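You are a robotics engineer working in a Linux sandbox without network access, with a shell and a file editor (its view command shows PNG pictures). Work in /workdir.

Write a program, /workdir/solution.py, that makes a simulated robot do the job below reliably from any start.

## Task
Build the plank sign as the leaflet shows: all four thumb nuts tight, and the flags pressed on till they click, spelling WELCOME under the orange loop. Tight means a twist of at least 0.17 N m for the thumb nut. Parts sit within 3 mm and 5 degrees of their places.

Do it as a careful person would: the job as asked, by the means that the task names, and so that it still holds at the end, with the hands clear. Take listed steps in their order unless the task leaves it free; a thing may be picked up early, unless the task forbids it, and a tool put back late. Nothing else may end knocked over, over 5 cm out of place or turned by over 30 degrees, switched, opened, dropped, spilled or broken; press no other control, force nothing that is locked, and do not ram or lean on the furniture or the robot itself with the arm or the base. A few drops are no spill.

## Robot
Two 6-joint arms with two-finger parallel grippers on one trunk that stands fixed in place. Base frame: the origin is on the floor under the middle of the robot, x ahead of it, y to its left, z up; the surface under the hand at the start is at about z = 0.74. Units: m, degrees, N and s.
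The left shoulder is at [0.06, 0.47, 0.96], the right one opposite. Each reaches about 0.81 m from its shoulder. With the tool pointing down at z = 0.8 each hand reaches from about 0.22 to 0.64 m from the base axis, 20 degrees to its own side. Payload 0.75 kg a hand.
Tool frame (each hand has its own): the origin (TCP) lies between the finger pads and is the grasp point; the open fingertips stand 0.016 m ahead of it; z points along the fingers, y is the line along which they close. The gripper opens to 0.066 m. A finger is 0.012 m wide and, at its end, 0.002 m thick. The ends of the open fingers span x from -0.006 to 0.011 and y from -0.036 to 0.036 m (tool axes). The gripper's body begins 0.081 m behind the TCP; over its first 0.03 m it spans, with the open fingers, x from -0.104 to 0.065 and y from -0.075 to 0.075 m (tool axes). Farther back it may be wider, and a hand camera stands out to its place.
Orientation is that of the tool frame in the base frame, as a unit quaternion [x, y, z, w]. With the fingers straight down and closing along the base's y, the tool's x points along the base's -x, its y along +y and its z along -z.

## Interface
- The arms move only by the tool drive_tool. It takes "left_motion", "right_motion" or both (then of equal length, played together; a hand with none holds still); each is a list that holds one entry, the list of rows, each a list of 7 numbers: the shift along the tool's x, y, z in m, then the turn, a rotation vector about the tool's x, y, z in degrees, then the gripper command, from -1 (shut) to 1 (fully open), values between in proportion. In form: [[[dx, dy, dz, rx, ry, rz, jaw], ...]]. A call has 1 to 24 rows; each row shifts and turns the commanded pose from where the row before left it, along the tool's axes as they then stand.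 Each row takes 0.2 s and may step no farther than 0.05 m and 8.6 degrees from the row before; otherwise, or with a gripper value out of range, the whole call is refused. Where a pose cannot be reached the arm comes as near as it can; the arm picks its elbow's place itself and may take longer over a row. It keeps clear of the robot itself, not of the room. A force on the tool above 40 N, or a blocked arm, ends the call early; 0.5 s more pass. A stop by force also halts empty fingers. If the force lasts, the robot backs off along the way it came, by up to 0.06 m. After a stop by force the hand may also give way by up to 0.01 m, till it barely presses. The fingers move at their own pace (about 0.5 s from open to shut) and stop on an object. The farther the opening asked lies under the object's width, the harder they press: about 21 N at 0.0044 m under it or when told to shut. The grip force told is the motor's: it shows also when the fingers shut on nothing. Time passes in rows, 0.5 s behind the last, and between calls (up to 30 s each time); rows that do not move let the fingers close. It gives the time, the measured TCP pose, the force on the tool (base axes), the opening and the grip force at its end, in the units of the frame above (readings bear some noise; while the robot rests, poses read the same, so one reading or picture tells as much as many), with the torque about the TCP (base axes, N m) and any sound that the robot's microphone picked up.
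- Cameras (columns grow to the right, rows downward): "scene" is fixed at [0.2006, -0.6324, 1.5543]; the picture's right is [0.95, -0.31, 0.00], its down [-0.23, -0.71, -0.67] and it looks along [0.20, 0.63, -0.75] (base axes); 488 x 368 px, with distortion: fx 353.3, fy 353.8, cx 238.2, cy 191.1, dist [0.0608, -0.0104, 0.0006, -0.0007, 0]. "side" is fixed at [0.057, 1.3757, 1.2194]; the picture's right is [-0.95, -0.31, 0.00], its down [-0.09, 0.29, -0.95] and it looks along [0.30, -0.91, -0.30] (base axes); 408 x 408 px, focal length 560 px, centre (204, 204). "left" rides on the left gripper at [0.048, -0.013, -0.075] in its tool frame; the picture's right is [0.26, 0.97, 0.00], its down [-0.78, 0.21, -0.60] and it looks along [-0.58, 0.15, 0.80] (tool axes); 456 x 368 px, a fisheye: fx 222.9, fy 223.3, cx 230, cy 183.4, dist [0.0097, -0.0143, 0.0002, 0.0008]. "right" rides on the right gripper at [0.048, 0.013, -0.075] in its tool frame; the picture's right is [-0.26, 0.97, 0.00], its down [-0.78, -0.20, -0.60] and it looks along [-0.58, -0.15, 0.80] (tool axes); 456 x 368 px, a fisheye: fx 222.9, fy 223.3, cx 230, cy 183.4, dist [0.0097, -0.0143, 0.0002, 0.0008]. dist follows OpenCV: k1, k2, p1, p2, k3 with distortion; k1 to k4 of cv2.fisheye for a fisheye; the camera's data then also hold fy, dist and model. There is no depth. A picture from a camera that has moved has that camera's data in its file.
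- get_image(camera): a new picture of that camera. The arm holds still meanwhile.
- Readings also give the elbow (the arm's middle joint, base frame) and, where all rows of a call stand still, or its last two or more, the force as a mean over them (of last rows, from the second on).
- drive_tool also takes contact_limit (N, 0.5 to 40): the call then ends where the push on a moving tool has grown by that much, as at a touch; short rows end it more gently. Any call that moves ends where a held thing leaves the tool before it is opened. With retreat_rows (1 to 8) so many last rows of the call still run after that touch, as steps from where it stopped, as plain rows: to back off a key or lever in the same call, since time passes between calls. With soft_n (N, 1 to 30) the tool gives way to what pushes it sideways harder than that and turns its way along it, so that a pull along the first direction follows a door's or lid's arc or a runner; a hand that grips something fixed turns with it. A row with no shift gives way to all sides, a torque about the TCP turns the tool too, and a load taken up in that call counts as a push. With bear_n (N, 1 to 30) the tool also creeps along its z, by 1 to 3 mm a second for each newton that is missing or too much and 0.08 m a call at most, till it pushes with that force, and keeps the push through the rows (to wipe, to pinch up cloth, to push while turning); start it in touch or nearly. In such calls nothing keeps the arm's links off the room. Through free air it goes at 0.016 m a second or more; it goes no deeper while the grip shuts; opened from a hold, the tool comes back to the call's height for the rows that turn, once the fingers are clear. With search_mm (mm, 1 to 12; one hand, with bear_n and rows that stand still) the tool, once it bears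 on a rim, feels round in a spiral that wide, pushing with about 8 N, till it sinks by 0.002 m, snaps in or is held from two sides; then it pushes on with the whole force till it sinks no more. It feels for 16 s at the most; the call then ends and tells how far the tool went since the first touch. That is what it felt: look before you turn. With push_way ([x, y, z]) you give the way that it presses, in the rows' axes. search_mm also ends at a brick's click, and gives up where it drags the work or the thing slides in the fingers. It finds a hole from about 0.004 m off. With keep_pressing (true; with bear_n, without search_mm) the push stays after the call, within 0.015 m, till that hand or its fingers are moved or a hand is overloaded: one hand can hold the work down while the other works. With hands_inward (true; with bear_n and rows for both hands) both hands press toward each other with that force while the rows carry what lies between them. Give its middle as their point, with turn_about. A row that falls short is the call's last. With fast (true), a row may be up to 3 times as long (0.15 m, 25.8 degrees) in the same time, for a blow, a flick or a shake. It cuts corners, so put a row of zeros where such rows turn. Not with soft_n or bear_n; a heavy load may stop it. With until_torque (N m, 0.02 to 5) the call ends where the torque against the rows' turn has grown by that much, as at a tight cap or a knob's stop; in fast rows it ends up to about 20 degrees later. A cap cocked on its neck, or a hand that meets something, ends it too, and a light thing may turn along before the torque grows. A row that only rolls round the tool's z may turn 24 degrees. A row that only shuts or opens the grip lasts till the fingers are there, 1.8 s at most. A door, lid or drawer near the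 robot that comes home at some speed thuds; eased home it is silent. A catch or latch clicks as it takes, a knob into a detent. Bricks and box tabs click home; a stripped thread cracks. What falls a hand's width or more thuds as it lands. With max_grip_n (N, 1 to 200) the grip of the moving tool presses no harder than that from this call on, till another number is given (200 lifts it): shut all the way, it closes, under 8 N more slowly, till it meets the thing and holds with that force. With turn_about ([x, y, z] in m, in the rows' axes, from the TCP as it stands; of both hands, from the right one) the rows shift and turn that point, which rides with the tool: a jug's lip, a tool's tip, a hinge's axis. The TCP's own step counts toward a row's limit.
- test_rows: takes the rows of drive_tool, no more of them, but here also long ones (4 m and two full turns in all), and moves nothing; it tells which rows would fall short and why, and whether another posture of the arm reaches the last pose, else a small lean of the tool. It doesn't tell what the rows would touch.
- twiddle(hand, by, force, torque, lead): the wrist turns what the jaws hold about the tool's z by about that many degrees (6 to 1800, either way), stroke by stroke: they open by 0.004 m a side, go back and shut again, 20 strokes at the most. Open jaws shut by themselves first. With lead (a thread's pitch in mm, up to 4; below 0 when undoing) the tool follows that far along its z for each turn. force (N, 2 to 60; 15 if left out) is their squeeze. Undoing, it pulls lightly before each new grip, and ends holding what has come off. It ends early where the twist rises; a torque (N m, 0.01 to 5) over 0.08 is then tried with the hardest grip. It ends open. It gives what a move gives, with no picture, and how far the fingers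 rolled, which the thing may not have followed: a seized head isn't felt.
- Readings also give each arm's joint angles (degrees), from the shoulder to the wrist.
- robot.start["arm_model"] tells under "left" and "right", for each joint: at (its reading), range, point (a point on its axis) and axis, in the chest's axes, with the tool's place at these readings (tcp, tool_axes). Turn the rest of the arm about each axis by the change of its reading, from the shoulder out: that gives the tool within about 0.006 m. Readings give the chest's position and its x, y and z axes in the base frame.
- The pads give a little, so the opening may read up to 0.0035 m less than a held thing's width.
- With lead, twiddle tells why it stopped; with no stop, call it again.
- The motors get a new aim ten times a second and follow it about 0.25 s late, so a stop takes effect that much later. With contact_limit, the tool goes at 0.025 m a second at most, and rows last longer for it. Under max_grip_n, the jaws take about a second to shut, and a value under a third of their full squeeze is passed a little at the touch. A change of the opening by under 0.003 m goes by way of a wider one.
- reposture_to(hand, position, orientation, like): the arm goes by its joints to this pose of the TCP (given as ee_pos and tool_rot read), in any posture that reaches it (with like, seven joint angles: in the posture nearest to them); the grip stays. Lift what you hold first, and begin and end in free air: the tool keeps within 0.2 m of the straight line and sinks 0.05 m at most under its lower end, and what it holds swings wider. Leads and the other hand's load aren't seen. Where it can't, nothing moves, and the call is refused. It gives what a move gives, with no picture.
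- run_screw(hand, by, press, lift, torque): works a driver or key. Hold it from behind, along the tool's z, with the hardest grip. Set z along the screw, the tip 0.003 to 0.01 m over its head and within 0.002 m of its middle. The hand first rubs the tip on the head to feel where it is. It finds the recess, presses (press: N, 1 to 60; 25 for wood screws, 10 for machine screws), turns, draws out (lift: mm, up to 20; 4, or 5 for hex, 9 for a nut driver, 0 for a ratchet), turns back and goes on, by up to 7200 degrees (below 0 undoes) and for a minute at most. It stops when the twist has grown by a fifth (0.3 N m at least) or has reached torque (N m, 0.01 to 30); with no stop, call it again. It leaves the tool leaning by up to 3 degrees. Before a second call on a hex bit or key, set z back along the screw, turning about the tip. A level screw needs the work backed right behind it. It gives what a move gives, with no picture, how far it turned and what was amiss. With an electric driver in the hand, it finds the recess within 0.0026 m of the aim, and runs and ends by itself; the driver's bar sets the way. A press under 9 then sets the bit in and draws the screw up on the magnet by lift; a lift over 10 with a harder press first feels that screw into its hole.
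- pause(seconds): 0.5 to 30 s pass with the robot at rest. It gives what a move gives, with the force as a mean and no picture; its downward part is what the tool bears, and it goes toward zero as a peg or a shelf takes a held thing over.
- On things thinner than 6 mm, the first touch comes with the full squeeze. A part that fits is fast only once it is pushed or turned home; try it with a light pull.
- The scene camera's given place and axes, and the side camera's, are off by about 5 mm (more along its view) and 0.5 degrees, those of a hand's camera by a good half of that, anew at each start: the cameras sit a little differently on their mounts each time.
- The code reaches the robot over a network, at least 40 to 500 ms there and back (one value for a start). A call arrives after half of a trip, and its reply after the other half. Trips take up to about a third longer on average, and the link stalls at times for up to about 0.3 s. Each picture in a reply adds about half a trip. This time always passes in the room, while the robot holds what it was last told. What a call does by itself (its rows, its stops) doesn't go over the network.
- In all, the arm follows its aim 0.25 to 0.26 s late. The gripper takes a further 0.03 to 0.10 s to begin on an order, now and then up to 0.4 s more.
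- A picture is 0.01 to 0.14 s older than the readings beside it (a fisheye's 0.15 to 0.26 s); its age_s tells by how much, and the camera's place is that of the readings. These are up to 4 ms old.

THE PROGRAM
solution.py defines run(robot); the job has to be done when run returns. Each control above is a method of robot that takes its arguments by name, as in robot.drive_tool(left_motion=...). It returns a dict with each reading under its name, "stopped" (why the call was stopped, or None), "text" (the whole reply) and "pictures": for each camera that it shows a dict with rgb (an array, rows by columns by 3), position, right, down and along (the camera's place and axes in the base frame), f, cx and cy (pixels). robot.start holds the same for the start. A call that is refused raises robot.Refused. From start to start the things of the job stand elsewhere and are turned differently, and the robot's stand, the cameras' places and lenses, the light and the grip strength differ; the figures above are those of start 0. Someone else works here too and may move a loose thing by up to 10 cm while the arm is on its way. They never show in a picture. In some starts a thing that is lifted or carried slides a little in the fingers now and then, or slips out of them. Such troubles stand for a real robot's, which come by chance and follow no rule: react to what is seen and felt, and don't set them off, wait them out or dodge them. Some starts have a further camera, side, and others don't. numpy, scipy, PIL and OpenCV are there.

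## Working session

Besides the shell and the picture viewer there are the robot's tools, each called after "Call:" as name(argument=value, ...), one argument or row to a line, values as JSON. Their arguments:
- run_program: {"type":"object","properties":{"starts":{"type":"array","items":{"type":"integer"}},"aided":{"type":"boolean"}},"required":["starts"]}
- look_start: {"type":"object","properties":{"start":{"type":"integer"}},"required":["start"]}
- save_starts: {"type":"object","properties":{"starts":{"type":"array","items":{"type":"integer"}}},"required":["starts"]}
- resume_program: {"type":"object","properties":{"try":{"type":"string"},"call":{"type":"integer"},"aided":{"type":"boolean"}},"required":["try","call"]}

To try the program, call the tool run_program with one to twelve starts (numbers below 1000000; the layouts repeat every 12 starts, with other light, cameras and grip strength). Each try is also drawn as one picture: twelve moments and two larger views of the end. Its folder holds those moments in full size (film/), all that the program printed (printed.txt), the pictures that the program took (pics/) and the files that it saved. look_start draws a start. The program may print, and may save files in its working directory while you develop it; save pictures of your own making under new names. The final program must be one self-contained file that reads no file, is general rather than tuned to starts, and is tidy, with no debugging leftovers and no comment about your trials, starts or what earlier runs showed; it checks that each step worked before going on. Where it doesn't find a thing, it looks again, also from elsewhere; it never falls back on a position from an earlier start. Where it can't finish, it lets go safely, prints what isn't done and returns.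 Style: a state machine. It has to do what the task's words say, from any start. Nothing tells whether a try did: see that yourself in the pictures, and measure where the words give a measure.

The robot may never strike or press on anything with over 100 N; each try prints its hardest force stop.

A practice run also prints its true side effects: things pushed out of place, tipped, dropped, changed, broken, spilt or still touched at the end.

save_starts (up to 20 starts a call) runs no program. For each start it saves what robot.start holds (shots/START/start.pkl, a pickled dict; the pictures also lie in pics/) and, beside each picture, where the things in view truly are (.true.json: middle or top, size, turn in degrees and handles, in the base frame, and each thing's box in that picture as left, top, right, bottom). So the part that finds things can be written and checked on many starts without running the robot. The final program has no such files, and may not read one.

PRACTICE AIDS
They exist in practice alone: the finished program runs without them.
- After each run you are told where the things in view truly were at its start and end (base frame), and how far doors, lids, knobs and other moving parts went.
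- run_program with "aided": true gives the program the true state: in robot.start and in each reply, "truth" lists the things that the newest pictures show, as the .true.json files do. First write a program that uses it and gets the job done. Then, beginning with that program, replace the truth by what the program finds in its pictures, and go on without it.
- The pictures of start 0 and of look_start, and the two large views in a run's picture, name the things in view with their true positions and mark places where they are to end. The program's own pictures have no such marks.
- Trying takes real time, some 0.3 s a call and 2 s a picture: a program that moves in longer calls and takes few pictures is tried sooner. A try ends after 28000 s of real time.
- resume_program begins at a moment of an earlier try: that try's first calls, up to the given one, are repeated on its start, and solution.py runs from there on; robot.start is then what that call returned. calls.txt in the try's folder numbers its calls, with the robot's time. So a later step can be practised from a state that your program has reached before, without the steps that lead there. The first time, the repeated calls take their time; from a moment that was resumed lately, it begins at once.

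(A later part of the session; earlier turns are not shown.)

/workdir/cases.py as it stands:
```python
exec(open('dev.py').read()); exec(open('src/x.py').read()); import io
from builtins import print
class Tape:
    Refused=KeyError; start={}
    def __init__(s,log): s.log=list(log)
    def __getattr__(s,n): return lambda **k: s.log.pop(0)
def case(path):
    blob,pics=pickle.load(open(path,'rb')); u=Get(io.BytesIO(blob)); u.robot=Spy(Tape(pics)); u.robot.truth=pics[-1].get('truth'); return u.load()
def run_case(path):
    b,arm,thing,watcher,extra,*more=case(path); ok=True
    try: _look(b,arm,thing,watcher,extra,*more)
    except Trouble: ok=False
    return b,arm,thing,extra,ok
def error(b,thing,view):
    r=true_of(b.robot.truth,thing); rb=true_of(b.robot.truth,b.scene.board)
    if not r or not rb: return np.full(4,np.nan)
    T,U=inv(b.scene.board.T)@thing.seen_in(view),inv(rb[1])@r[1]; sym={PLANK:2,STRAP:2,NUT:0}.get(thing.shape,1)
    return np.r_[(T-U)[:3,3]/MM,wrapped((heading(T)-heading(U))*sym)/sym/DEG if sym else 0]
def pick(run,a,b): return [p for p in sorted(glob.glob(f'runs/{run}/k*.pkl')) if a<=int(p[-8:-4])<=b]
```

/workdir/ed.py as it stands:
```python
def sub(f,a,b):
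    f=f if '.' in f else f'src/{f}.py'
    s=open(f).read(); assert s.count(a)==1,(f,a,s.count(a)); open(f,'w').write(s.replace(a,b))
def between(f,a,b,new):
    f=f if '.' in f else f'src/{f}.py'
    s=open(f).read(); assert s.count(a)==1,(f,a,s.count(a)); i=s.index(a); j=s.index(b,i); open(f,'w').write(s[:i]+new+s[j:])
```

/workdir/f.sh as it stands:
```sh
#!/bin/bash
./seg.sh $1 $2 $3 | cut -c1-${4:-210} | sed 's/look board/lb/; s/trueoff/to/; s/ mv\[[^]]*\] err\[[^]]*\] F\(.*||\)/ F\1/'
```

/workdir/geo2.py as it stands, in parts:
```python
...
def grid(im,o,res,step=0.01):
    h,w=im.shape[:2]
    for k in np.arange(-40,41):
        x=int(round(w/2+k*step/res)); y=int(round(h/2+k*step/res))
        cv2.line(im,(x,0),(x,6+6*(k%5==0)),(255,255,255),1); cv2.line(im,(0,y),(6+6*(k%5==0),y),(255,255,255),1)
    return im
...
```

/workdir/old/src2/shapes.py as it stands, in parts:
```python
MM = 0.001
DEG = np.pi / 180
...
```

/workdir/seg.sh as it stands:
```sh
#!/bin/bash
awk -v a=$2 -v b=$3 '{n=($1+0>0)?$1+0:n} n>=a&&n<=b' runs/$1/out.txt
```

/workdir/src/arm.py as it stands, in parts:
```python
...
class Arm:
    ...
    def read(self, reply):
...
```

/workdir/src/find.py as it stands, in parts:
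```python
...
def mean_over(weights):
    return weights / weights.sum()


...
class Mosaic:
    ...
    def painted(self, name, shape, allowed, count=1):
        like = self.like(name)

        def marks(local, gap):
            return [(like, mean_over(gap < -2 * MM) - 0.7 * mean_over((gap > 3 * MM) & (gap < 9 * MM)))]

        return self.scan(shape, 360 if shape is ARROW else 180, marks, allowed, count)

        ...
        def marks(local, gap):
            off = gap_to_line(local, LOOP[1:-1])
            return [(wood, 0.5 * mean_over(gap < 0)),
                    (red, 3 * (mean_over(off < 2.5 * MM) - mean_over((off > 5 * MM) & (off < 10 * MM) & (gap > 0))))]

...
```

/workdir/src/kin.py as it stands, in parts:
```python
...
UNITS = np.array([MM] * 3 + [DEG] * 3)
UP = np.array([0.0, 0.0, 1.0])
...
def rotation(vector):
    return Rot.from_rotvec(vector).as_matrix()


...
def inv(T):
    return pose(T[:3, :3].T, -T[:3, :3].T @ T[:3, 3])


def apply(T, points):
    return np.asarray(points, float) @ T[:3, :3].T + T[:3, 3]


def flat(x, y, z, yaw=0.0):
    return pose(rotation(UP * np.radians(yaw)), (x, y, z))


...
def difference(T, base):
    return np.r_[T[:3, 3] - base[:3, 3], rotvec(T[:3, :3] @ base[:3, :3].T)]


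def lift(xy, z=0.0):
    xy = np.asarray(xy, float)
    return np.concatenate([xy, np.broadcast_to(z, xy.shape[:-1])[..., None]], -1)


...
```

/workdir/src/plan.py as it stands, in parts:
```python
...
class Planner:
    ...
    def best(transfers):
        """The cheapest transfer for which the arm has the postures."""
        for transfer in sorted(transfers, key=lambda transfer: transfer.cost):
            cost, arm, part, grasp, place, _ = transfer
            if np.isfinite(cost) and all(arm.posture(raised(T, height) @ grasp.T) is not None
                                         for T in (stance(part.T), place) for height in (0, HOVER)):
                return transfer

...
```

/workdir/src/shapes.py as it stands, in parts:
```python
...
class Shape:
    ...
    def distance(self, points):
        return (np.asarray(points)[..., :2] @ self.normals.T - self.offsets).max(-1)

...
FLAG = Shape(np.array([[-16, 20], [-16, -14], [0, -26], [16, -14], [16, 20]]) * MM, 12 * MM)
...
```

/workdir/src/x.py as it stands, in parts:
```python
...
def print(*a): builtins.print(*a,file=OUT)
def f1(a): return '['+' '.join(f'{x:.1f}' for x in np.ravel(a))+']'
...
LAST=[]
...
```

```bash
cd /workdir; cat src/fit.py
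```

```text
OUTLINE, FOOT, CREASE, IN_HOLE, ON_POST = range(5)


def tint(rgb):
    """Colour apart from brightness: red against green, and blue against green."""
    light = np.log(np.maximum(rgb, 0) + 10)
    return np.stack([light[..., 0] - light[..., 1], light[..., 2] - light[..., 1]], -1)


def edge_points(shape, eye, focal, holes, rim):
    """Points on the edges that are seen from the eye: place, tangent, a point just inside, kind, blur in pixels."""
    rows = []

    def add(P, tangent, inward, kind, doubt=0.0):
        rows.append(np.c_[P, np.broadcast_to(tangent, P.shape), P + 0.2 * MM * inward, np.full(len(P), kind),
                          np.broadcast_to(doubt, len(P))])

    def pixels(P, step, tangent):
        ray = P - eye
        across = np.cross(ray, tangent)
        return focal * np.abs(across @ step) / np.linalg.norm(across, axis=1) / np.linalg.norm(ray, axis=1)

    for a, side, length, normal in zip(shape.outline, shape.sides, shape.lengths, lift(shape.normals)):
        count = max(1, int(length / (3 * MM)))
        P = lift(a + side * ((np.arange(count) + 0.5) / count)[:, None], rim)
        tangent = lift(side / length)
        if (eye - P[0]) @ normal < 0:
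            add(P, tangent, -normal, OUTLINE)
            continue
        wall = pixels(P, UP * shape.wall, tangent)
        wide = wall > 3.5
        add(P[wide], tangent, -normal, CREASE)
        add(P[wide] - UP * shape.wall, tangent, UP, FOOT, 0.3)
        add(P[~wide] - UP * shape.wall * 0.6, tangent, -normal, OUTLINE, wall[~wide] * 0.6)
    around = lift(ring(1.0, 12))
    for centre in shape.holes if holes else ():
        add(lift(centre) + around * shape.hole_radius, np.cross(UP, around), around, IN_HOLE)
    for x, y, height, tip in shape.posts:
        levels, radii = np.array([0, height - 2 * (POST - tip), height]), np.array([POST, POST, tip])
        ray = unit([x, y, height / 2] - eye)
        side = unit(np.cross(UP, ray))
        normals = np.delete(ring(1.0, 12), (0, 6), 0) @ [side, np.cross(ray, side)]
        span = np.linalg.norm(normals[:, :2], axis=1, keepdims=True)
        outermost = (levels * normals[:, 2:] + radii * span).argmax(1)
        add(lift([x, y] + radii[outermost, None] * normals[:, :2] / span, levels[outermost]), np.cross(ray, normals),
            -normals, ON_POST, 0.3)
        shank = np.arange(1 * MM, levels[1], 1.5 * MM / np.hypot(*ray[:2]))
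        for outward in (side, -side):
            add(lift(np.tile([x, y], (len(shank), 1)), shank) + outward * POST, np.cross(ray, side), -outward, ON_POST)
    rows = np.vstack(rows)
    return rows[:, :3], rows[:, 3:6], rows[:, 6:9], rows[:, 9].astype(int), rows[:, 10]


def find_edges(view, X, tangents, inner, reach, masked=True):
    """Looks across each expected edge; gives its strongest steps with the colours on both sides."""
    at = view.project(X)
    along = view.project(X + 0.2 * MM * tangents) - at
    spacing = np.linalg.norm(along, axis=1) * 15
    along /= np.linalg.norm(along, axis=1)[:, None] + 1e-12
    normal = np.c_[along[:, 1], -along[:, 0]]
    normal *= np.where(((view.project(inner) - at) * normal).sum(1) > 0, -1, 1)[:, None]
    steps = np.arange(-reach - 2.5, reach + 2.6, 0.5)
    line = at[:, None] + steps[:, None] * normal[:, None]
    colour = sum(sample(view.rgb, line + k * along[:, None], cv2.INTER_CUBIC) for k in (-1.2, 0, 1.2)) / 3
    clear = (sample(view.clear, line)[:, 5:-5] > 0.99) | (not masked)
    light = np.sqrt(np.maximum(colour, 0) + 10)
    strength = np.linalg.norm(light[:, 7:-3] - light[:, 3:-7], axis=2)
    soft = np.minimum(np.linalg.norm(light[:, 10:] - light[:, 7:-3], axis=2),
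                      np.linalg.norm(light[:, 3:-7] - light[:, :-10], axis=2))
    peak = np.zeros_like(clear)
    peak[:, 1:-1] = (strength[:, 1:-1] > strength[:, :-2]) & (strength[:, 1:-1] >= strength[:, 2:])
    sharp = np.maximum(strength - 0.8 * soft, 0) * (peak & clear)
    best = np.argsort(-sharp, 1)[:, :max(4, reach // 4)].clip(1, strength.shape[1] - 2)
    row = np.arange(len(X))[:, None]
    rise = np.linalg.norm(colour[:, 7:-3] - colour[:, 3:-7], axis=2)
    a, b, c = (rise[row, best + k] for k in (-1, 0, 1))
    offset = steps[5:-5][best] + 0.25 * np.clip((a - c) / np.minimum(a - 2 * b + c, -1e-9), -3, 3)
    return dict(at=at, normal=normal, offset=offset, strength=sharp[row, best], spacing=spacing,
                inside=colour[row, best + 1], outside=colour[row, best + 9])


class Edges:
    """The edges of one thing in one picture."""

    def __init__(self, view, thing, others, reach):
        self.view, self.thing, self.count = view, thing, 0
        frame = inv(view.T) @ thing.seen_in(view)
        eye = inv(frame)[:3, 3]
        if eye[2] < 0.01:
            return
        P, tangent, inner, kind, doubt = edge_points(thing.shape, eye, view.f[0], not thing.mounted, -COLLAR * thing.upturned)
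        X = apply(frame, P)
        keep = (X[:, 2] > 0.02) & (sample(view.clear, view.project(X)) > 0.99)
        for other in others:
            if other is not thing and keep.any() and not (other.name == 'hand' and other.parent is view.arm):
                into = inv(other.seen_in(view)) @ view.T
                keep &= ~other.shape.hides(into[:3, 3], apply(into, X), 1.5 * MM)
        self.count = int(keep.sum())
        if not self.count:
            return
        self.P, self.kind, self.doubt = P[keep], kind[keep], doubt[keep]
        found = find_edges(view, X[keep], tangent[keep] @ frame[:3, :3].T, apply(frame, inner[keep]), reach)
        self.normal = found['normal']
        self.place = (found['at'] * self.normal).sum(1)[:, None] + found['offset']
        self.share = np.where(self.kind < IN_HOLE, np.minimum(1, found['spacing'] / 4), 0.7)
        self.counted = self.share * (np.isin(self.kind, (OUTLINE, IN_HOLE)) | (thing.shape is not NUT))
        self.merit = self.judge(found, frame)
        self.noise = view.grain / (found['strength'] + 1e-3)

    def judge(self, found, frame):
        view, thing = self.view, self.thing
        inside, outside = tint(found['inside']), tint(found['outside'])
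        merit = np.minimum(found['strength'] / (3 * view.grain), 1) ** 2 * np.sqrt(found['strength'])
        face = view.project(apply(frame, self.P[self.kind <= CREASE] * [0.8, 0.6, 0]))
        face = face[sample(view.clear, face) > 0.99] if len(face) else face
        brighter = found['inside'].sum(2) > found['outside'].sum(2)
        if thing.shape is BOARD:
            greyer = (inside - outside) @ [-0.6, 0.8]
            on_wood = (np.abs(inside - outside).max(2) < 0.12) & (found['outside'].sum(2) > 0.65 * found['inside'].sum(2))
            off_the_brink = (self.P @ thing.seen_in(view)[0, :3] > -0.05)[:, None]
            gates = [on_wood | off_the_brink, 1.05 - brighter, 0.05 + brighter, 1, np.clip(0.3 + greyer * 6, 0.05, 1)]
            return merit * np.choose(self.kind[:, None], gates)
        if len(face) > 3:
            own = np.median(tint(sample(view.rgb, face)), axis=0)
            spread = 0.12 + 0.3 * np.linalg.norm(own)
            like_in, like_out = (np.exp(-0.5 * ((side - own) ** 2).sum(2) / spread ** 2) for side in (inside, outside))
            outline = 0.03 + like_in * (1.05 - like_out)
            brass = np.clip((inside - outside) @ [3, -5], 0, 1)
            gates = [outline, outline, 0.03 + 0.5 * like_in * like_out, like_in * brighter, like_out * brass]
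            merit = merit * np.choose(self.kind[:, None], gates)
        return merit

    def misses(self):
        """Distances in pixels to the edges found, how they change with a shift, and the points in the base frame."""
        view = self.view
        world = apply(self.thing.seen_in(view), self.P)
        X = apply(inv(view.T), world)
        at = (view.project(X) * self.normal).sum(1)
        slope = np.stack([(view.project(X + 1e-5 * axis) * self.normal).sum(1) - at for axis in view.T[:3, :3]], 1)
        return at[:, None] - self.place, slope / 1e-5, world

    def equations(self, slack):
        """The same for the best edge at each point, weighted by the trust in it."""
        miss, slope, world = self.misses()
        variance = 0.16 + self.doubt[:, None] ** 2 + np.minimum(self.noise, 3) ** 2
        near = 1 / (1 + miss ** 2 / (slack ** 2 + 2 * variance))
        vote = self.merit * near ** 2
        row, best = np.arange(len(miss)), vote.argmax(1)
        trust = vote[row, best] / (vote.sum(1) + 0.02) * near[row, best] ** 2
        self.miss = miss[row, best]
        self.hit = (np.abs(self.miss) < 1.2 + self.doubt) & (self.merit[row, best] > 0.08)
        weight = np.sqrt(self.share * trust / (variance[row, best] + 0.1 * slack ** 2))
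        return self.miss * weight, slope * weight[:, None], world


def jump(view, things, others, reach=32):
    """The pose of the first thing, which bears the rest, after the level shift and turn that most edges vote for."""
    root = things[0]
    groups = [group for group in (Edges(view, thing, others, reach) for thing in things) if group.count]
    if not groups:
        return root.local
    miss, slope, world = (np.concatenate(column) for column in zip(*(group.misses() for group in groups)))
    merit = np.concatenate([np.minimum(group.merit, 1) * group.share[:, None] for group in groups])
    steps = np.arange(-reach, reach + 1)
    votes = (merit[..., None] * np.exp(-0.5 * ((miss[..., None] + steps) / 1.8) ** 2)).max(1)
    votes[:, [0, -1]] = 0
    frame = root.base_in(view)[:3, :3]
    lever = np.c_[slope @ frame[:, :2], np.cross(world - root.seen_in(view)[:3, 3], slope) @ frame[:, 2]]
    spread, fine = root.spread[[0, 1, 5]], np.array([1, 1, 1.6 / root.shape.radius]) * MM
    counts = (2.5 * spread / fine).astype(int)
    trials = (np.indices(2 * counts + 1).reshape(3, -1).T - counts) * fine
    score = np.zeros(len(trials))
    for row, change in zip(votes, lever):
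        score += row.take((trials @ change + reach + 0.5).astype(int), mode='clip')
    x, y, yaw = trials[(score * (1 - 0.01 * ((trials / spread) ** 2).sum(1))).argmax()]
    return shifted(root.local, np.array([x, y, 0, 0, 0, yaw]))


def adjust(views, things, reaches, others=(), shared=None):
    """Moves the things, and a little the cameras, till the modelled edges lie on those in the pictures.

    shared maps an arm to the spread of the unknowns that all of its pictures have in common (see View.lever).
    """
    shared = shared or {}
    slots, size = {}, 0
    for key, width in [(t, 6) for t in things] + [(v, 6) for v in views] + [(a, len(s)) for a, s in shared.items()]:
        slots[key] = slice(size, size + width)
        size += width
    common = {arm: np.zeros(len(spread)) for arm, spread in shared.items()}
    own = {view: np.zeros(6) for view in views}
    for view in views:
        view.correct(np.zeros(6))
    for reach in reaches:
        groups = [Edges(view, thing, list(things) + list(others), reach) for view in views for thing in things]
        groups = [group for group in groups if group.count]
        for slack in np.geomspace(0.7 * reach, max(0.2 * reach, 0.5), 4):
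            H, g = np.zeros((size, size)), np.zeros(size)

            def add(where, J, r):
                H[np.ix_(where, where)] += J.T @ J
                g[where] += J.T @ r

            index = np.arange(size)
            for thing in things:
                add(index[slots[thing]], *thing.expectation())
            for view in views:
                add(index[slots[view]], np.diag(1 / view.spread), own[view] / view.spread)
            for arm, spread in shared.items():
                add(index[slots[arm]], np.diag(1 / spread), common[arm] / spread)
            for group in groups:
                r, slope, world = group.equations(slack)
                view, thing, blocks = group.view, group.thing, []
                while thing in slots:
                    frame = thing.base_in(view)[:3, :3]
                    arm = world - thing.seen_in(view)[:3, 3]
                    blocks.append((thing, np.c_[slope @ frame, np.cross(arm, slope) @ frame]))
                    thing = thing.parent
                if view.arm is None or thing is not view.arm:
                    J = -np.c_[slope, np.cross(world - view.tool[:3, 3], slope)]
                    blocks += [(view, J)] + ([(view.arm, J @ view.lever)] if view.arm in shared else [])
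                add(np.concatenate([index[slots[key]] for key, _ in blocks]), np.hstack([J for _, J in blocks]), r)
            step = -np.linalg.solve(H, g)
            for thing in things:
                thing.local = shifted(thing.local, step[slots[thing]])
            for arm in shared:
                common[arm] += step[slots[arm]]
            for view in views:
                own[view] += step[slots[view]]
                view.correct(own[view] + (view.lever @ common[view.arm] if view.arm in shared else 0))
    covariance = np.linalg.inv(H)
    for thing in things:
        mine = [group for group in groups if group.thing is thing]
        thing.support = sum(group.counted.sum() for group in mine)
        thing.match = sum((group.counted * group.hit).sum() for group in mine) / max(thing.support, 1e-6)
        thing.error = np.sqrt(np.diag(covariance)[slots[thing]])
    for view in views:
        view.groups = [group for group in groups if group.view is view]
        view.error = np.sqrt(np.diag(covariance)[slots[view]])
    return common


def track(views, group, fitted, others):
    """Fits things from where they are expected, or from farther off if that fits clearly better.

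    The first of the group bears the rest of it. Gives the share of the group's edges that were seen.
    """
    def fit(poses, reaches, judged):
        for thing, local in zip(fitted, poses):
            thing.local = local
        adjust(views, fitted, reaches, others)
        return share_seen(judged), [thing.local for thing in fitted]

    def fit_best(usual, unusual, reaches, judged, margin):
        share, poses = max([(0, None)] + [fit(start, reaches, judged) for start in unusual], key=lambda found: found[0])
        if share > fit(usual, reaches, judged)[0] + margin:
            fit(poses, reaches, judged)

    near = [thing.local for thing in fitted]
    far = [jump(views[0], group, fitted + others)] + near[1:]
    leap = np.abs(difference(far[0], near[0])) @ [1, 1, 0, 0, 0, group[0].shape.radius]
    fit_best(near, [far] if leap > 2.5 * MM else [], (10, 7, 5, 3, 3), group, 0.03)
    nut = fitted[-1]
    if nut.shape is NUT and nut.match < 0.8:
        *rest, last = [thing.local for thing in fitted]
        wall_for_rim = [rest + [last @ flat(0, 0, rise)] for rise in (-5 * MM, 5 * MM)]
        fit_best(rest + [last], wall_for_rim, (4, 3, 3), [nut], 0.08)
    if nut.shape is NUT and nut.parent is None and nut.match < 0.88:
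        before, poses = share_seen([nut]), [nut.local]
        nut.upturned = not nut.upturned
        if fit([level(nut.local, nut.expected[2, 3])], (7, 5, 3, 3), [nut])[0] < before + 0.1:
            nut.upturned = not nut.upturned
            fit(poses, (3, 3), [nut])
    return share_seen(group)


def share_seen(things):
    return sum(thing.support * thing.match for thing in things) / (sum(thing.support for thing in things) + 1)


class Thing:
    """Something on the table. Its pose is kept in the frame of its parent: the table (None), the board or a hand."""

    mounted = upturned = False

    def __init__(self, name, shape, local, parent=None):
        self.name, self.shape, self.parent = name, shape, parent
        self.score = self.support = self.match = 0.0
        self.lay(local)

    def base_in(self, view):
        return np.eye(4) if self.parent is None else self.parent.seen_in(view)

    def seen_in(self, view):
        return self.base_in(view) @ self.local

    @property
    def T(self):
        return self.seen_in(None)

    @property
    def corners(self):
        return apply(self.T, lift(self.shape.outline))

    def distance(self, places):
        """How far places lie outside its outline, seen from above."""
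        T = self.T
        return self.shape.distance(apply(inv(T), lift(np.asarray(places)[..., :2], T[2, 3])))

    def lay(self, local):
        """Gives it a pose, and takes the height and slant of that pose as those at which it rests."""
        self.local, self.rest = local, inv(level(local, 0)) @ local

    def expect(self, local, spread):
        self.local, self.expected, self.spread = local, local, np.array(spread) * UNITS

    def expect_resting(self, spread):
        self.expect(level(self.local, 0) @ self.rest, spread)

    def expectation(self):
        return np.diag(1 / self.spread), difference(self.local, self.expected) / self.spread


FINGER_EDGES = np.array([[(9.34, 2.67, 15), (16.33, 15.58, -18)], [(8, 0, 16.12), (-2.5, 0, 15.16)],
                         [(-0.5, 0, 15), (-11.74, 3.02, -17)]]) * MM


def mount_shift(views):
    """How far a hand's camera sits from its given place, from the outlines of the open fingers in its pictures."""
    share = np.linspace(0.15, 0.85, 10)[:, None, None]
    ends = FINGER_EDGES + [0, views[0].width / 2, 0]
    points = (ends[:, 0] * (1 - share) + ends[:, 1] * share).reshape(-1, 3)
    tangents = np.tile([unit(b - a) for a, b in ends], (len(share), 1))
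    inner = points + 0.005 * ([3 * MM, 4 * MM + views[0].width / 2, 0] - points)
    points, tangents, inner = (np.vstack([a, a * [1, -1, 1]]) for a in (points, tangents, inner))
    mount, shift = views[0].arm.nominal_mount, np.zeros(3)
    for reach in (22, 14, 8, 4, 3):
        frame = inv(pose(None, shift) @ mount)
        X, slopes, misses = apply(frame, points), [], []
        for view in views:
            found = find_edges(view, X, tangents @ frame[:3, :3].T, apply(frame, inner), reach, masked=False)
            dark = found['inside'].sum(2)
            merit = found['strength'] * (found['inside'].max(2) < 80) * (found['outside'].sum(2) > 2 * dark)
            row, best = np.arange(len(X)), merit.argmax(1)
            slope = np.stack([((view.project(X - 1e-5 * axis) - found['at']) * found['normal']).sum(1) / 1e-5
                              for axis in frame[:3, :3].T], 1)
            good = merit[row, best] > 1
            slopes.append(slope[good])
            misses.append(found['offset'][row, best][good])
        slope, miss, step = np.vstack(slopes), np.concatenate(misses), np.zeros(3)
        for slack in np.geomspace(reach, 0.5, 6):
            weighted = slope / (1 + ((miss - slope @ step) / slack) ** 2)[:, None] ** 2
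            step = np.linalg.solve(weighted.T @ slope + np.eye(3) * 1e5, weighted.T @ miss)
        shift += step
    return shift
```

```bash
cd /workdir; cp -r src old/src_037; cat > e1.py <<'E'
from ed import *
between('find',"        yaws, scores = np.arange(0, span * DEG, step), []","    def painted(","""        best, yaws, found = np.full(self.grid.size, -1.0), np.zeros(self.grid.size), []
        for yaw in np.arange(0, span * DEG, step):
            local = around @ rotation(UP * yaw)
            gaps = local[..., :2] @ shape.normals.T - shape.offsets
            rim = mean_over(np.exp(-0.5 * (gaps.max(2) / blur) ** 2) / blur)
            way = 2 * (np.arctan2(*shape.normals.T[::-1])[gaps.argmax(2)] + yaw)
            terms = [*zip(self.edges, (rim * np.cos(way), rim * np.sin(way))), *marks(local, gaps.max(2))]
            score = sum(cv2.filter2D(layer, -1, weights.astype(np.float32), borderType=cv2.BORDER_CONSTANT)
                        for layer, weights in terms)
            better = allowed & (score > best)
            best[better], yaws[better] = score[better], yaw
        for _ in range(count):
            at = np.unravel_index(best.argmax(), best.shape)
            T = flat(*self.grid.places[at], self.height[at], yaws[at] / DEG)
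            found.append((float(best[at]), T))
            best[shape.distance(apply(inv(T), lift(self.grid.places))) < 12 * MM] = -1
        return found

""")
E
python3 e1.py; python3 w41.py 037_start60 0; cat src/shapes.py
```

```text
start 101.0859375
loaded 112.90234375
mount_shift cpu 0.0 rss 173 peak 173
mount_shift cpu 0.0 rss 173 peak 173
common_spots cpu 4.5 rss 171 peak 292
common_spots cpu 2.4 rss 172 peak 300
align_pictures cpu 8.4 rss 172 peak 300
__init__ cpu 1.6 rss 225 peak 300
__init__ cpu 1.5 rss 224 peak 300
scan cpu 3.6 rss 231 peak 300
scan cpu 8.3 rss 224 peak 300
scan cpu 3.7 rss 241 peak 300
scan cpu 1.2 rss 241 peak 300
scan cpu 14.5 rss 246 peak 300
scan cpu 4.8 rss 246 peak 300
__init__ cpu 1.4 rss 246 peak 300
scan cpu 1.5 rss 247 peak 300
scan cpu 0.3 rss 247 peak 326
adjust cpu 3.1 rss 180 peak 326
adjust cpu 2.9 rss 183 peak 326
choose 0.02312445300000121 326.44140625
make_way 6.463775327999997 356.37890625
TABLE = 0.740
END, ROW, PEG_PITCH = 144 * MM, 42 * MM, 36.5 * MM
HOLE, POST, COLLAR = 3.5 * MM, 3.0 * MM, 5 * MM
STUD_HEIGHT, DOWEL_HEIGHT, PEG_HEIGHT = 22 * MM, 13 * MM, 8 * MM


def box(length, width):
    return np.array([[-1, -1], [1, -1], [1, 1], [-1, 1]]) * [length / 2, width / 2] * MM


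def ring(radius, count):
    turn = np.arange(count) * 2 * np.pi / count
    return radius * np.c_[np.cos(turn), np.sin(turn)]


class Shape:
    """A convex prism whose top face is z = 0, with holes in it and posts (x, y, height, tip radius) on it."""

    def __init__(self, outline, height, holes=(), posts=(), hole_radius=HOLE, wall=None):
        self.outline, self.height, self.wall = np.array(outline, float), height, wall or height
        self.holes, self.posts, self.hole_radius = holes, posts, hole_radius
        self.sides = np.roll(self.outline, -1, 0) - self.outline
        self.lengths = np.linalg.norm(self.sides, axis=1)
        self.normals = np.c_[self.sides[:, 1], -self.sides[:, 0]] / self.lengths[:, None]
        self.offsets = (self.normals * self.outline).sum(1)
        self.radius = np.linalg.norm(self.outline, axis=1).max()

    def distance(self, points):
        return (np.asarray(points)[..., :2] @ self.normals.T - self.offsets).max(-1)

    def hides(self, eye, points, margin):
        normals = np.vstack([np.c_[self.normals, np.zeros(len(self.normals))], UP, -UP])
        room = np.r_[self.offsets + margin, -0.7 * MM, self.height] - normals @ eye
        rate = (points - eye) @ normals.T
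        t = room / np.where(np.abs(rate) < 1e-12, 1e-12, rate)
        return np.where(rate < 0, t, 0).max(1) < np.where(rate >= 0, t, 1).min(1).clip(max=1)


STUDS = [(x, y) for x in (-END, END) for y in (-ROW, ROW)]
PLANK_HOLES = [(-END, 0), (END, 0)]
BOARD = Shape(box(310, 120), 14 * MM, posts=[(x, y, STUD_HEIGHT, 2.5 * MM) for x, y in STUDS]
              + [(x, 0, DOWEL_HEIGHT, 2 * MM) for x in (-END, END)])
PLANK = Shape(box(314, 41), 8 * MM, PLANK_HOLES)
ARROW = Shape(np.array([[-157, -20.5], [157, -20.5], [174, 0], [157, 20.5], [-157, 20.5]]) * MM, 8 * MM, PLANK_HOLES,
              [(k * PEG_PITCH, 0, PEG_HEIGHT, 1.5 * MM) for k in range(-3, 4)])
STRAP = Shape(box(120, 20), 5 * MM, [(-ROW, 0), (0, 0), (ROW, 0)])
NUT = Shape(ring(12.75 * MM, 16), 13 * MM, [(0, 0)], hole_radius=3.1 * MM, wall=8 * MM)
FLAG = Shape(np.array([[-16, 20], [-16, -14], [0, -26], [16, -14], [16, 20]]) * MM, 12 * MM)
TRAY = Shape(box(310, 228), 4 * MM)
LOOP = ring(1.0, 24)[:13] * [51 * MM, 39 * MM] + [0, 60 * MM]
HANGER = Shape(LOOP * 1.03, 9 * MM)

SHAPES = {'purple plank': PLANK, 'black plank': ARROW, 'green plank': PLANK, 'strap': STRAP, 'nut': NUT,
          **dict.fromkeys('WELCOM', FLAG)}
LEAFLET = ([(name, flat(0, y, 8 * MM)) for name, y in (('purple plank', ROW), ('black plank', 0), ('green plank', -ROW))]
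           + [('strap', flat(x, 0, 13 * MM, 90)) for x in (-END, END)]
           + [('nut', flat(x, y, 26 * MM)) for x, y in STUDS]
           + [(letter, flat((k - 3) * PEG_PITCH, 0, 20 * MM)) for k, letter in enumerate('WELCOME')])
```

```bash
cd /workdir; ./f.sh 037_start59 1260 1480 200
```

```text
1271 t=2514 VERIFY
  1275 lb m1.00/1 F[6.1 -8.3 -3.5] || nut m0.88/22 err[1.0 -0.5 0.5 0.0] to[-1.4 1.0 -0.5 0.0] tilt 0
done: nut
1275 t=2523 CHOOSE
1275 t=2523 FETCH W right tilt 0 open 16 cost 0.4 from [534.2 -466.5 751.8] to [349.4 -127.9 771.2] mount
  1279 look W m1.00/55 mv[-0.3 -0.4 -2.3 -0.4] err[-9.0 -0.0 -2.5 -0.2] F[0.7 0.2 4.6]
  1282 look W m1.00/61 mv[0.4 -0.8 0.7 0.0] err[-8.6 -0.8 -1.9 -0.2] F[7.7 1.0 -4.3]
      shut 45.0 of 46.0 F[14.1 0.0 0.2]
1286 t=2544 PRESENT
  1288 lb m0.00/0 F[1.4 1.4 4.0] || W m0.69/48 err[-0.7 0.9 10.6 -0.2] to[5.9 -2.3 38.0 1.0] tilt 2
      gaps [5.2 -1.4 48.6] [5.2 -1.4 48.6] hand [3.1 -0.3 -5.4 -0.4 2.4 -0.4] w45.0
1288 t=2549 THREAD
  1290 lb m1.00/2 F[-1.5 -0.5 5.4] || W m0.54/48 err[-0.8 0.7 10.0 0.0] to[0.9 -0.4 5.0 0.0] tilt 4
      gaps [0.1 0.3 15.0] [0.1 0.3 15.0] hand [3.3 -0.4 -5.2 -0.3 2.0 -0.4] w45.0
  1297 lb m1.00/2 F[-2.1 0.7 3.6] || W m0.58/48 err[-1.3 -0.2 10.5 -0.5] to[1.8 -0.4 2.0 1.0] tilt 4
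      gaps [0.5 -0.5 12.5] [0.5 -0.5 12.5] hand [3.2 -0.4 -5.6 -0.8 3.4 -0.4] w45.0
   >1299 heard: snap | 
      wiggle 8 left 6.9 F[-2.6 -0.6 10.8]
  1306 lb m1.00/2 F[-2.6 -0.6 10.8] || W m0.62/47 err[-2.4 0.9 8.0 -1.1] to[1.9 -1.4 0.0 1.0] tilt 0
      gaps [-0.5 -0.5 8.0] [-0.5 -0.5 8.0] hand [1.5 -0.5 -4.5 -1.0 5.7 -0.6] w45.0
   >1307 heard: pop | 
  1308 lb m1.00/2 F[-5.7 -5.0 -0.6] || W m0.53/47 err[-2.8 -1.3 6.7 -0.2] to[1.5 0.5 4.0 0.0] tilt 1
      gaps [-1.3 -0.8 10.7] [-1.3 -0.8 10.7] hand [1.3 -0.7 -4.2 -0.8 4.2 -0.8] w45.0
  1313 lb m1.00/2 F[7.9 9.5 -5.4] || W m0.48/48 err[-3.9 0.0 6.7 0.8] to[2.6 -0.5 5.0 -1.0] tilt 0
      gaps [-1.3 -0.5 11.7] [-1.3 -0.5 11.7] hand [1.1 -0.8 -4.7 -0.6 7.2 -1.0] w45.0
  1319 lb m1.00/2 F[-0.4 -0.7 -4.9] || W m0.60/48 err[-1.5 -1.4 8.5 -0.0] to[1.5 0.5 3.0 0.0] tilt 2
      gaps [-0.0 -0.9 11.5] [-0.0 -0.9 11.5] hand [1.2 -0.5 -4.9 -1.3 6.3 -0.6] w45.0
   >1320 heard: snap | 
      wiggle 7 left 6.0 F[-4.4 -4.0 8.3]
  1327 lb m1.00/2 F[-4.4 -4.0 8.3] || W m0.63/46 err[-1.7 -1.4 10.9 -0.1] to[2.5 0.5 0.0 0.0] tilt 0
      gaps [0.8 -0.9 10.9] [0.8 -0.9 10.9] hand [1.6 -0.3 -7.9 -0.9 6.4 -0.5] w45.0
   >1328 heard: pop | 
  1329 lb m1.00/1 F[10.5 11.8 -6.3] || W m0.63/46 err[-1.8 -0.3 10.0 -1.0] to[1.8 -0.4 3.0 1.0] tilt 0
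      gaps [0.0 -0.6 13.0] [0.0 -0.6 13.0] hand [1.5 -0.3 -7.6 -0.3 6.7 -0.4] w45.0
  1335 lb m1.00/1 F[9.7 13.9 -3.8] || W m0.54/46 err[-0.6 0.2 11.4 -0.6] to[0.8 -0.4 1.0 1.0] tilt 1
      gaps [0.3 -0.2 12.4] [0.3 -0.2 12.4] hand [1.8 -0.3 -8.2 -0.6 5.4 -0.5] w45.0
   >1336 heard: snap | 
      wiggle 14 left 5.4 F[-3.9 -2.0 22.5]
  1350 lb m1.00/2 F[-3.9 -2.0 22.5] || W m0.55/47 err[-1.9 0.4 7.6 -0.3] to[1.9 -1.4 0.0 1.0] tilt 0
      gaps [-0.1 -1.0 7.6] [-0.1 -1.0 7.6] hand [0.1 -0.1 -7.8 -1.0 3.0 -0.9] w45.0
   >1352 heard: pop | 
thread: the W does not go on
1352 t=2738 RECOVER
1368 t=2766 SURVEY
    bo m0.77 pu m0.92 bl m0.88 gr m0.97 st m0.97 st m0.97 nu m0.89 nu m0.96 nu m0.98 nu m0.97 O m0.98 L m0.98 C m0.96 E m1.00 E m0.99 M m0.92 W m0.95 cpu 28
1409 t=2832 CHOOSE
1409 t=2832 FETCH W right tilt 8 open 16 cost 1.2 from [539.2 -466.4 751.9] to [345.4 -137.7 773.7] mount
  1412 look W m1.00/44 mv[1.2 -0.3 -0.9 0.1] err[-8.4 0.2 -1.0 -0.3] F[1.1 0.6 3.8]
  1414 look W m1.00/55 mv[-0.5 -0.6 -0.9 -0.4] err[-8.9 -0.4 -1.9 -0.6] F[3.4 0.2 3.1]
      shut 45.0 of 46.0 F[5.3 -0.8 0.3]
1418 t=2875 PRESENT
  1420 lb m0.00/0 F[-4.8 -3.3 2.7] || W m0.81/48 err[-1.9 0.0 0.2 0.7] to[1.9 0.6 42.0 0.0] tilt 0
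      gaps [-0.1 0.6 42.2] [-0.1 0.6 42.2] hand [1.4 -0.1 -2.1 -0.5 1.2 -0.4] w45.0
1420 t=2880 THREAD
  1422 lb m1.00/1 F[0.8 0.9 4.3] || W m0.96/48 err[-0.9 -0.2 1.6 0.4] to[0.9 0.6 15.0 0.0] tilt 1
      gaps [-0.0 0.4 16.6] [-0.0 0.4 16.6] hand [1.4 -0.1 -2.0 -0.1 0.9 -0.3] w45.0
  1428 lb m1.00/2 F[9.8 8.8 -6.3] || W m0.94/48 err[-0.4 -0.6 1.8 0.8] to[-0.0 -0.4 10.0 -1.0] tilt 1
      gaps [-0.4 -1.0 11.8] [-0.4 -1.0 11.8] hand [1.4 -0.1 -2.0 -0.2 1.1 -0.3] w45.0
      wiggle 10 left 0.4 F[-0.6 0.3 5.0]
  1439 lb m1.00/2 F[-0.6 0.3 5.0] || W m1.00/48 err[-0.8 -0.8 1.9 0.1] to[2.2 -0.3 0.0 1.0] tilt 2
      gaps [1.4 -1.0 1.9] [1.4 -1.0 1.9] hand [1.4 -0.0 -2.1 0.3 0.4 -0.1] w45.0
1439 t=2942 PRESS
1446 t=2953 VERIFY
  1449 lb m0.00/0 F[7.8 8.7 -4.3] || W m1.00/44 err[-1.5 -0.1 -0.0 0.1] to[2.2 -0.3 0.0 1.0] tilt 0
1449 t=2957 PUSH
1458 t=2973 VERIFY
  1461 lb m0.00/0 F[-5.6 -5.5 1.5] || W m1.00/44 err[-1.4 0.9 -0.0 -0.1] to[2.2 -1.3 0.0 1.0] tilt 0
1461 t=2977 PUSH
1472 t=2995 VERIFY
  1475 lb m0.00/0 F[-6.8 -6.6 1.9] || W m1.00/44 err[-1.4 1.0 -0.0 0.1] to[2.2 -1.3 0.0 1.0] tilt 0
done: W
1475 t=2999 CHOOSE
1475 t=2999 FETCH E right tilt 0 open 16 cost 0.3 from [444.2 -482.4 751.9] to [342.9 -105.6 772.6] mount
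  1478 look E m0.98/55 mv[1.7 1.5 -2.1 -0.6]  F[1.1 0.7 4.0]
  1480 look E m1.00/61 mv[-0.7 -0.8 0.5 0.1]  F[1.4 -0.8 3.6]
      shut 45.0 of 46.0 F[1.4 0.4 6.4]
```

```bash
cd /workdir; ./f.sh 037_start63 1200 1300 200; echo; ./f.sh 037_start67 1515 1545 200
```

```text
1202 t=2198 CHOOSE
1202 t=2198 FETCH W left tilt 0 open 16 cost 0.4 from [322.2 6.7 771.1] to [367.4 215.7 770.6] mount
  1205 look W m1.00/55 mv[1.8 -2.5 2.4 0.3] err[-1.0 0.2 -0.5 -0.6] F[-7.8 13.7 1.1]
  1207 look W m1.00/55 mv[-0.5 0.1 0.6 -0.0] err[-1.5 0.4 0.2 -0.6] F[-7.3 12.4 2.3]
      shut 44.7 of 46.0 F[1.2 -1.9 7.4]
1209 t=2214 PRESENT
  1211 lb m0.00/0 F[1.8 -1.8 4.3] || W m0.71/41 err[-5.8 -0.3 -0.5 0.8] to[3.9 0.7 41.0 0.0] tilt 0
      gaps [-1.9 0.4 40.5] [-1.9 0.4 40.5] hand [-0.6 -0.2 1.5 0.6 1.2 -0.7] w44.7
1211 t=2218 THREAD
  1213 lb m1.00/2 F[-9.0 7.1 0.6] || W m0.60/42 err[-5.4 1.1 -1.0 -0.2] to[4.9 1.7 15.0 0.0] tilt 2
      gaps [-0.5 2.8 14.0] [-0.5 2.8 14.0] hand [-1.1 -1.1 2.2 1.5 4.1 -0.3] w44.7
  1219 lb m1.00/2 F[-6.2 4.9 3.8] || W m0.60/42 err[-4.6 1.4 -0.9 0.5] to[5.0 -2.3 13.0 -1.0] tilt 4
      gaps [0.4 -0.9 12.1] [0.4 -0.9 12.1] hand [-0.7 -1.0 1.6 1.2 2.9 -0.5] w44.7
      wiggle 7 left 4.9 F[-4.0 3.4 6.1]
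  1227 lb m1.00/2 F[-4.0 3.4 6.1] || W m0.74/43 err[-6.5 1.0 -3.6 -0.0] to[5.0 -3.3 7.0 0.0] tilt 4
      gaps [-1.6 -2.4 3.4] [-1.6 -2.4 3.4] hand [-2.0 -0.8 4.9 0.5 6.7 -0.8] w44.7
  1229 lb m1.00/2 F[-2.4 2.1 2.0] || W m0.79/43 err[-6.3 0.2 -4.1 -0.3] to[4.9 -1.3 7.0 0.0] tilt 8
      gaps [-1.4 -1.1 2.9] [-1.4 -1.1 2.9] hand [-2.7 -0.0 6.3 0.1 10.0 -0.6] w44.7
  1234 lb m1.00/2 F[-4.1 4.6 3.1] || W m0.77/44 err[-6.3 0.8 -4.1 -0.3] to[6.0 -1.3 7.0 -1.0] tilt 10
      gaps [-0.3 -0.5 2.9] [-0.3 -0.5 2.9] hand [-2.6 0.0 5.6 -0.4 11.1 -0.2] w44.7
      wiggle 2 left -1.4 F[-2.1 3.4 2.1]
  1237 lb m1.00/2 F[-2.1 3.4 2.1] || W m0.79/47 err[-6.5 -0.6 -3.2 0.9] to[2.9 -0.4 4.0 0.0] tilt 12
      gaps [-3.6 -1.0 0.8] [-3.6 -1.0 0.8] hand [-2.5 0.5 5.2 -0.9 13.2 -1.0] w44.7
  1239 lb m1.00/2 F[-6.8 8.1 3.0] || W m0.68/47 err[-6.6 -1.1 -2.9 0.7] to[3.9 -0.3 4.0 0.0] tilt 14
      gaps [-2.7 -1.5 1.1] [-2.7 -1.5 1.1] hand [-2.3 1.4 5.5 -0.8 12.1 -1.6] w44.7
  1248 lb m1.00/2 F[-3.6 5.7 13.5] || W m0.67/46 err[-8.0 -1.1 -3.8 1.7] to[3.9 0.7 2.0 -1.0] tilt 10
      gaps [-4.1 -0.5 -1.8] [-4.1 -0.5 -1.8] hand [-3.4 1.2 6.6 -1.1 13.1 -1.8] w44.7
  1253 lb m1.00/2 F[3.6 -1.9 -1.3] || W m0.40/45 err[-5.5 -0.6 -1.9 -0.1] to[2.0 -0.4 3.0 -1.0] tilt 10
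      gaps [-3.5 -1.0 1.1] [-3.5 -1.0 1.1] hand [-3.6 0.5 5.5 -1.0 16.9 -1.0] w44.7
  1262 lb m1.00/2 F[-8.6 11.8 9.9] || W m0.63/30 err[-4.6 -0.9 -2.4 2.9] to[2.9 0.6 2.0 0.0] tilt 7
      gaps [-1.7 -0.3 -0.4] [-1.7 -0.3 -0.4] hand [-2.1 1.0 5.0 -0.5 13.7 -3.7] w44.7
  1268 lb m1.00/2 F[10.8 -8.0 -4.8] || W m0.60/30 err[-4.8 -0.7 -2.0 1.9] to[3.0 -0.4 1.0 -2.0] tilt 5
      gaps [-1.8 -1.1 -1.0] [-1.8 -1.1 -1.0] hand [-2.0 0.8 4.9 -0.1 12.1 -2.7] w44.7
      wiggle 1 left -2.8 F[9.6 -7.0 -4.1]
  1270 lb m1.00/2 F[9.6 -7.0 -4.1] || W m0.49/45 err[-5.2 -2.3 -2.9 2.9] to[3.0 0.6 2.0 -2.0] tilt 5
      gaps [-2.2 -1.7 -0.9] [-2.2 -1.7 -0.9] hand [-2.4 1.3 5.2 -0.0 14.8 -3.7] w44.7
thread: the W does not go on
1272 t=2317 RECOVER
1280 t=2334 SURVEY
    bo m0.90 pu m0.99 bl m0.91 gr m0.99 st m0.97 st m1.00 nu m0.92 nu m0.99 nu m0.98 nu m0.99 E m1.00 O m1.00 C m0.98 W m0.99 E m1.00 L m0.96 M m0.91 cpu 29

1515 t=3200 RELAY
1519 t=3212 CHOOSE
1519 t=3212 FETCH W left tilt 0 open 16 cost 0.2 from [323.3 13.9 773.7] to [368.4 222.7 773.2] mount
  1523 look W m0.95/55 mv[-1.1 -1.5 -0.0 0.2] err[-4.7 0.2 -0.4 0.4] F[-8.2 13.7 0.6]
  1526 look W m1.00/55 mv[-0.0 0.2 0.6 0.2] err[-4.7 0.4 0.2 0.6] F[0.3 -1.4 1.8]
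      shut 44.8 of 46.0 F[2.0 -2.1 0.5]
1529 t=3235 PRESENT
  1532 lb m0.00/0 F[-0.5 0.1 3.3] || W m0.45/40 err[-3.3 -1.2 5.5 -0.1] to[3.8 0.7 39.0 1.0] tilt 3
      gaps [0.5 -0.5 44.5] [0.5 -0.5 44.5] hand [2.8 1.2 -3.2 -0.1 4.0 -0.7] w44.8
present: the W does not sit in the hand as it should
1532 t=3246 RECOVER
```

```bash
cd /workdir; python3 - <<'E'
import cv2,numpy as np
ims=[]
for p in ['037_start59/o1288','037_start63/o1211','037_start67/o1532','037_start59/o1420']:
    im=cv2.imread(f'runs/{p}.jpg'); ims.append(im[130:560,130:800])
cv2.imwrite('/tmp/a.png',np.vstack([np.hstack(ims[:2]),np.hstack(ims[2:])]))
E
```

```text
(no output)
```

View /tmp/a.png

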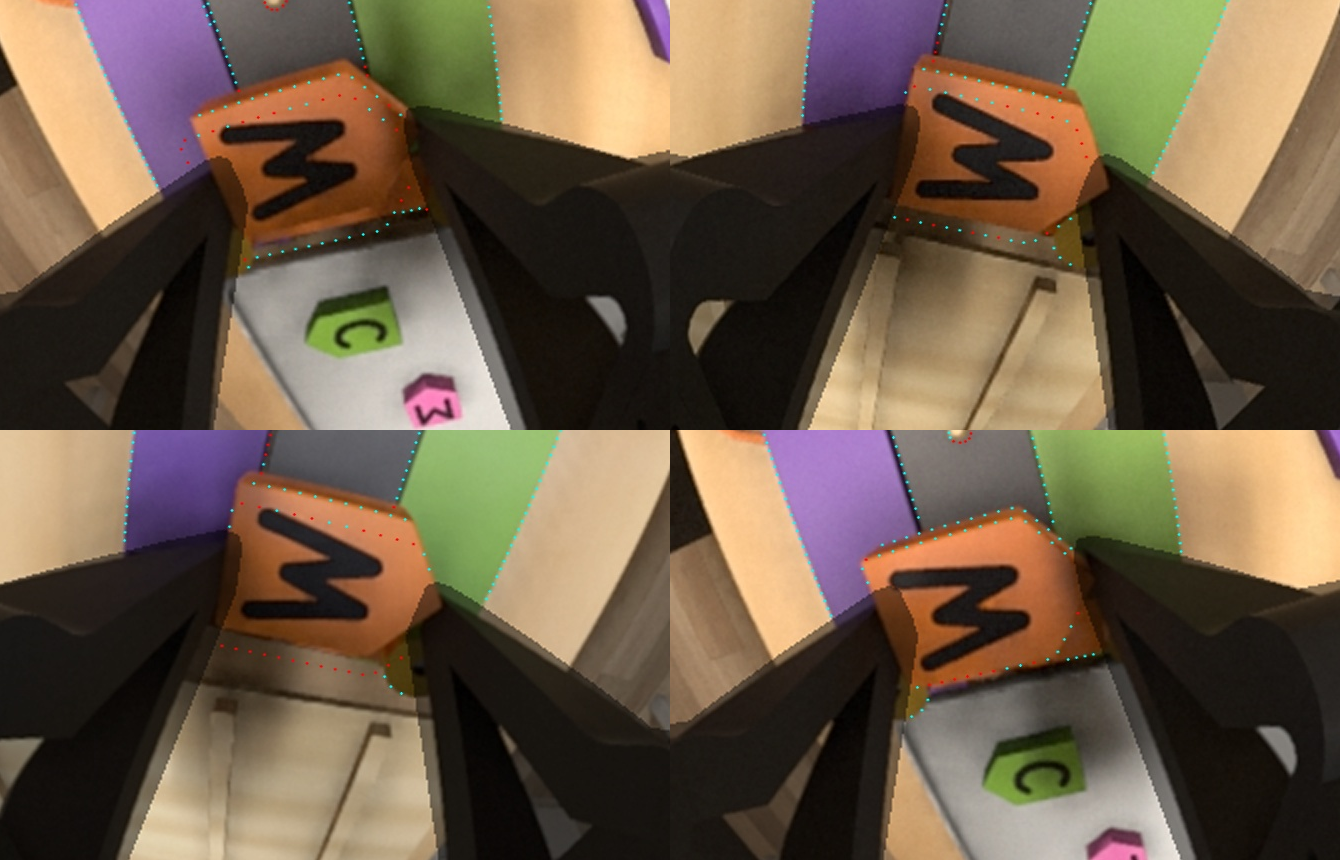

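```bash
cd /workdir; cat > w42.py <<'E'
# first looks with a held part of a kind: errors for variants
exec(open('cases.py').read())
import re
kind=sys.argv[1]; runs=sorted(sum([glob.glob('runs/'+r) for r in sys.argv[2].split(',')],[]))
paths=[]
for r in runs:
    L=open(r+'/out.txt').read().split('\n')
    for i,l in enumerate(L):
        if l.endswith('PRESENT'):
            for m in L[i+1:i+8]:
                if 'THREAD' in m: break
                k=re.match(r'\s+(\d+) look board.*\|\| (\w+) ',m)
                if k and (k.group(2) in kind.split(',')): paths.append(f'{r}/k{int(k.group(1)):04d}.pkl')
E=[]
for p in paths:
    b,arm,thing,extra,ok=run_case(p); t=arm.held; e=error(b,t,LAST[0]); E.append(np.r_[e,t.match])
    if np.hypot(*e[:2])>2.6 or abs(e[2])>3.5 or t.match<.75: print(p,t.name,f1(e),f'm{t.match:.2f}',f1(difference(t.local,t.expected)/UNITS))
E=np.array(E); print(len(E),'median abs',np.nanmedian(np.abs(E),0).round(2),'rms',np.sqrt(np.nanmean(E**2,0)).round(2))
E
time python3 w42.py W,L,C,O,M '037_*,035_*'
```

```text
runs/037_start56/k1400.pkl W [-1.0 -0.3 3.8 0.6] m1.00 [1.7 0.3 -1.0 -0.4 -0.6 -0.6]
runs/037_start59/k1288.pkl W [-0.7 0.9 10.6 -0.2] m0.69 [3.0 -0.3 -4.9 -0.4 2.1 -0.4]
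runs/037_start63/k1211.pkl W [-5.8 -0.3 -0.5 0.8] m0.71 [-1.0 -0.2 0.5 0.6 1.2 -0.7]
runs/037_start65/k1172.pkl W [-2.2 -1.4 0.9 0.2] m0.96 [-1.2 -0.3 -0.2 -0.2 0.2 0.2]
runs/037_start66/k1215.pkl W [-2.7 -0.2 -0.7 -0.5] m0.98 [1.2 0.2 -0.0 -0.1 -0.6 -0.2]
runs/037_start67/k1532.pkl W [-3.3 -1.2 5.5 -0.1] m0.45 [2.8 1.2 -4.1 -0.1 3.9 -0.7]
98 median abs [0.9 0.4 0.8 0.4 1. ] rms [1.2 0.7 1.6 0.5 1. ]
real	0m31.617s
user	0m33.900s
sys	0m0.100s
```

```bash
cd /workdir; cat > e1.py <<'E'
from ed import *
sub('fit',"spread = 0.12 + 0.3 * np.linalg.norm(own)","spread = 0.12 + (0.15 if thing.shape is FLAG else 0.3) * np.linalg.norm(own)")
E
python3 e1.py; python3 w42.py W,L,C,O,M '037_*,035_*'; sed -i 's/(0.15 if thing.shape is FLAG/(0.08 if thing.shape is FLAG/' src/fit.py;  python3 w42.py W,L,C,O,M '037_*,035_*'
```

```text
runs/037_start56/k1400.pkl W [-1.0 -0.3 3.8 0.6] m1.00 [1.7 0.3 -1.0 -0.4 -0.6 -0.6]
runs/037_start59/k1288.pkl W [-0.7 0.9 10.7 -0.1] m0.67 [3.0 -0.3 -4.9 -0.3 2.2 -0.5]
runs/037_start63/k1211.pkl W [-5.8 -0.2 -0.4 0.9] m0.68 [-1.0 -0.2 0.4 0.5 1.4 -0.8]
runs/037_start65/k1172.pkl W [-2.2 -1.4 0.9 0.2] m0.94 [-1.2 -0.3 -0.2 -0.2 0.2 0.2]
runs/037_start66/k1215.pkl W [-2.7 -0.3 -0.7 -0.5] m0.98 [1.2 0.3 0.0 -0.1 -0.7 -0.2]
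runs/037_start67/k1532.pkl W [-3.3 -1.2 5.4 0.0] m0.40 [2.8 1.2 -4.0 -0.0 3.4 -0.8]
98 median abs [0.9 0.5 0.8 0.4 1. ] rms [1.2 0.7 1.6 0.5 0.9]
runs/035_start46/k1571.pkl M [0.7 1.1 0.1 0.5] m0.72 [1.6 -0.4 -0.8 0.0 1.8 0.7]
runs/037_start56/k1400.pkl W [-1.0 -0.3 3.8 0.5] m1.00 [1.7 0.3 -1.0 -0.4 -0.6 -0.6]
runs/037_start59/k1288.pkl W [-0.7 0.9 10.7 -0.1] m0.60 [3.0 -0.3 -5.0 -0.3 2.2 -0.5]
runs/037_start63/k1211.pkl W [-5.8 -0.4 -0.5 0.5] m0.66 [-0.9 -0.0 0.6 0.8 0.8 -0.4]
runs/037_start65/k1172.pkl W [-2.2 -1.4 0.9 0.2] m0.92 [-1.2 -0.3 -0.2 -0.2 0.2 0.2]
runs/037_start66/k1215.pkl W [-2.7 -0.2 -0.7 -0.5] m0.98 [1.2 0.3 0.0 -0.1 -0.7 -0.2]
runs/037_start67/k1532.pkl W [-3.1 -1.0 5.0 0.0] m0.40 [3.0 1.1 -3.6 -0.1 0.9 -0.8]
98 median abs [0.9 0.5 0.8 0.4 0.9] rms [1.2 0.7 1.6 0.5 0.9]
```

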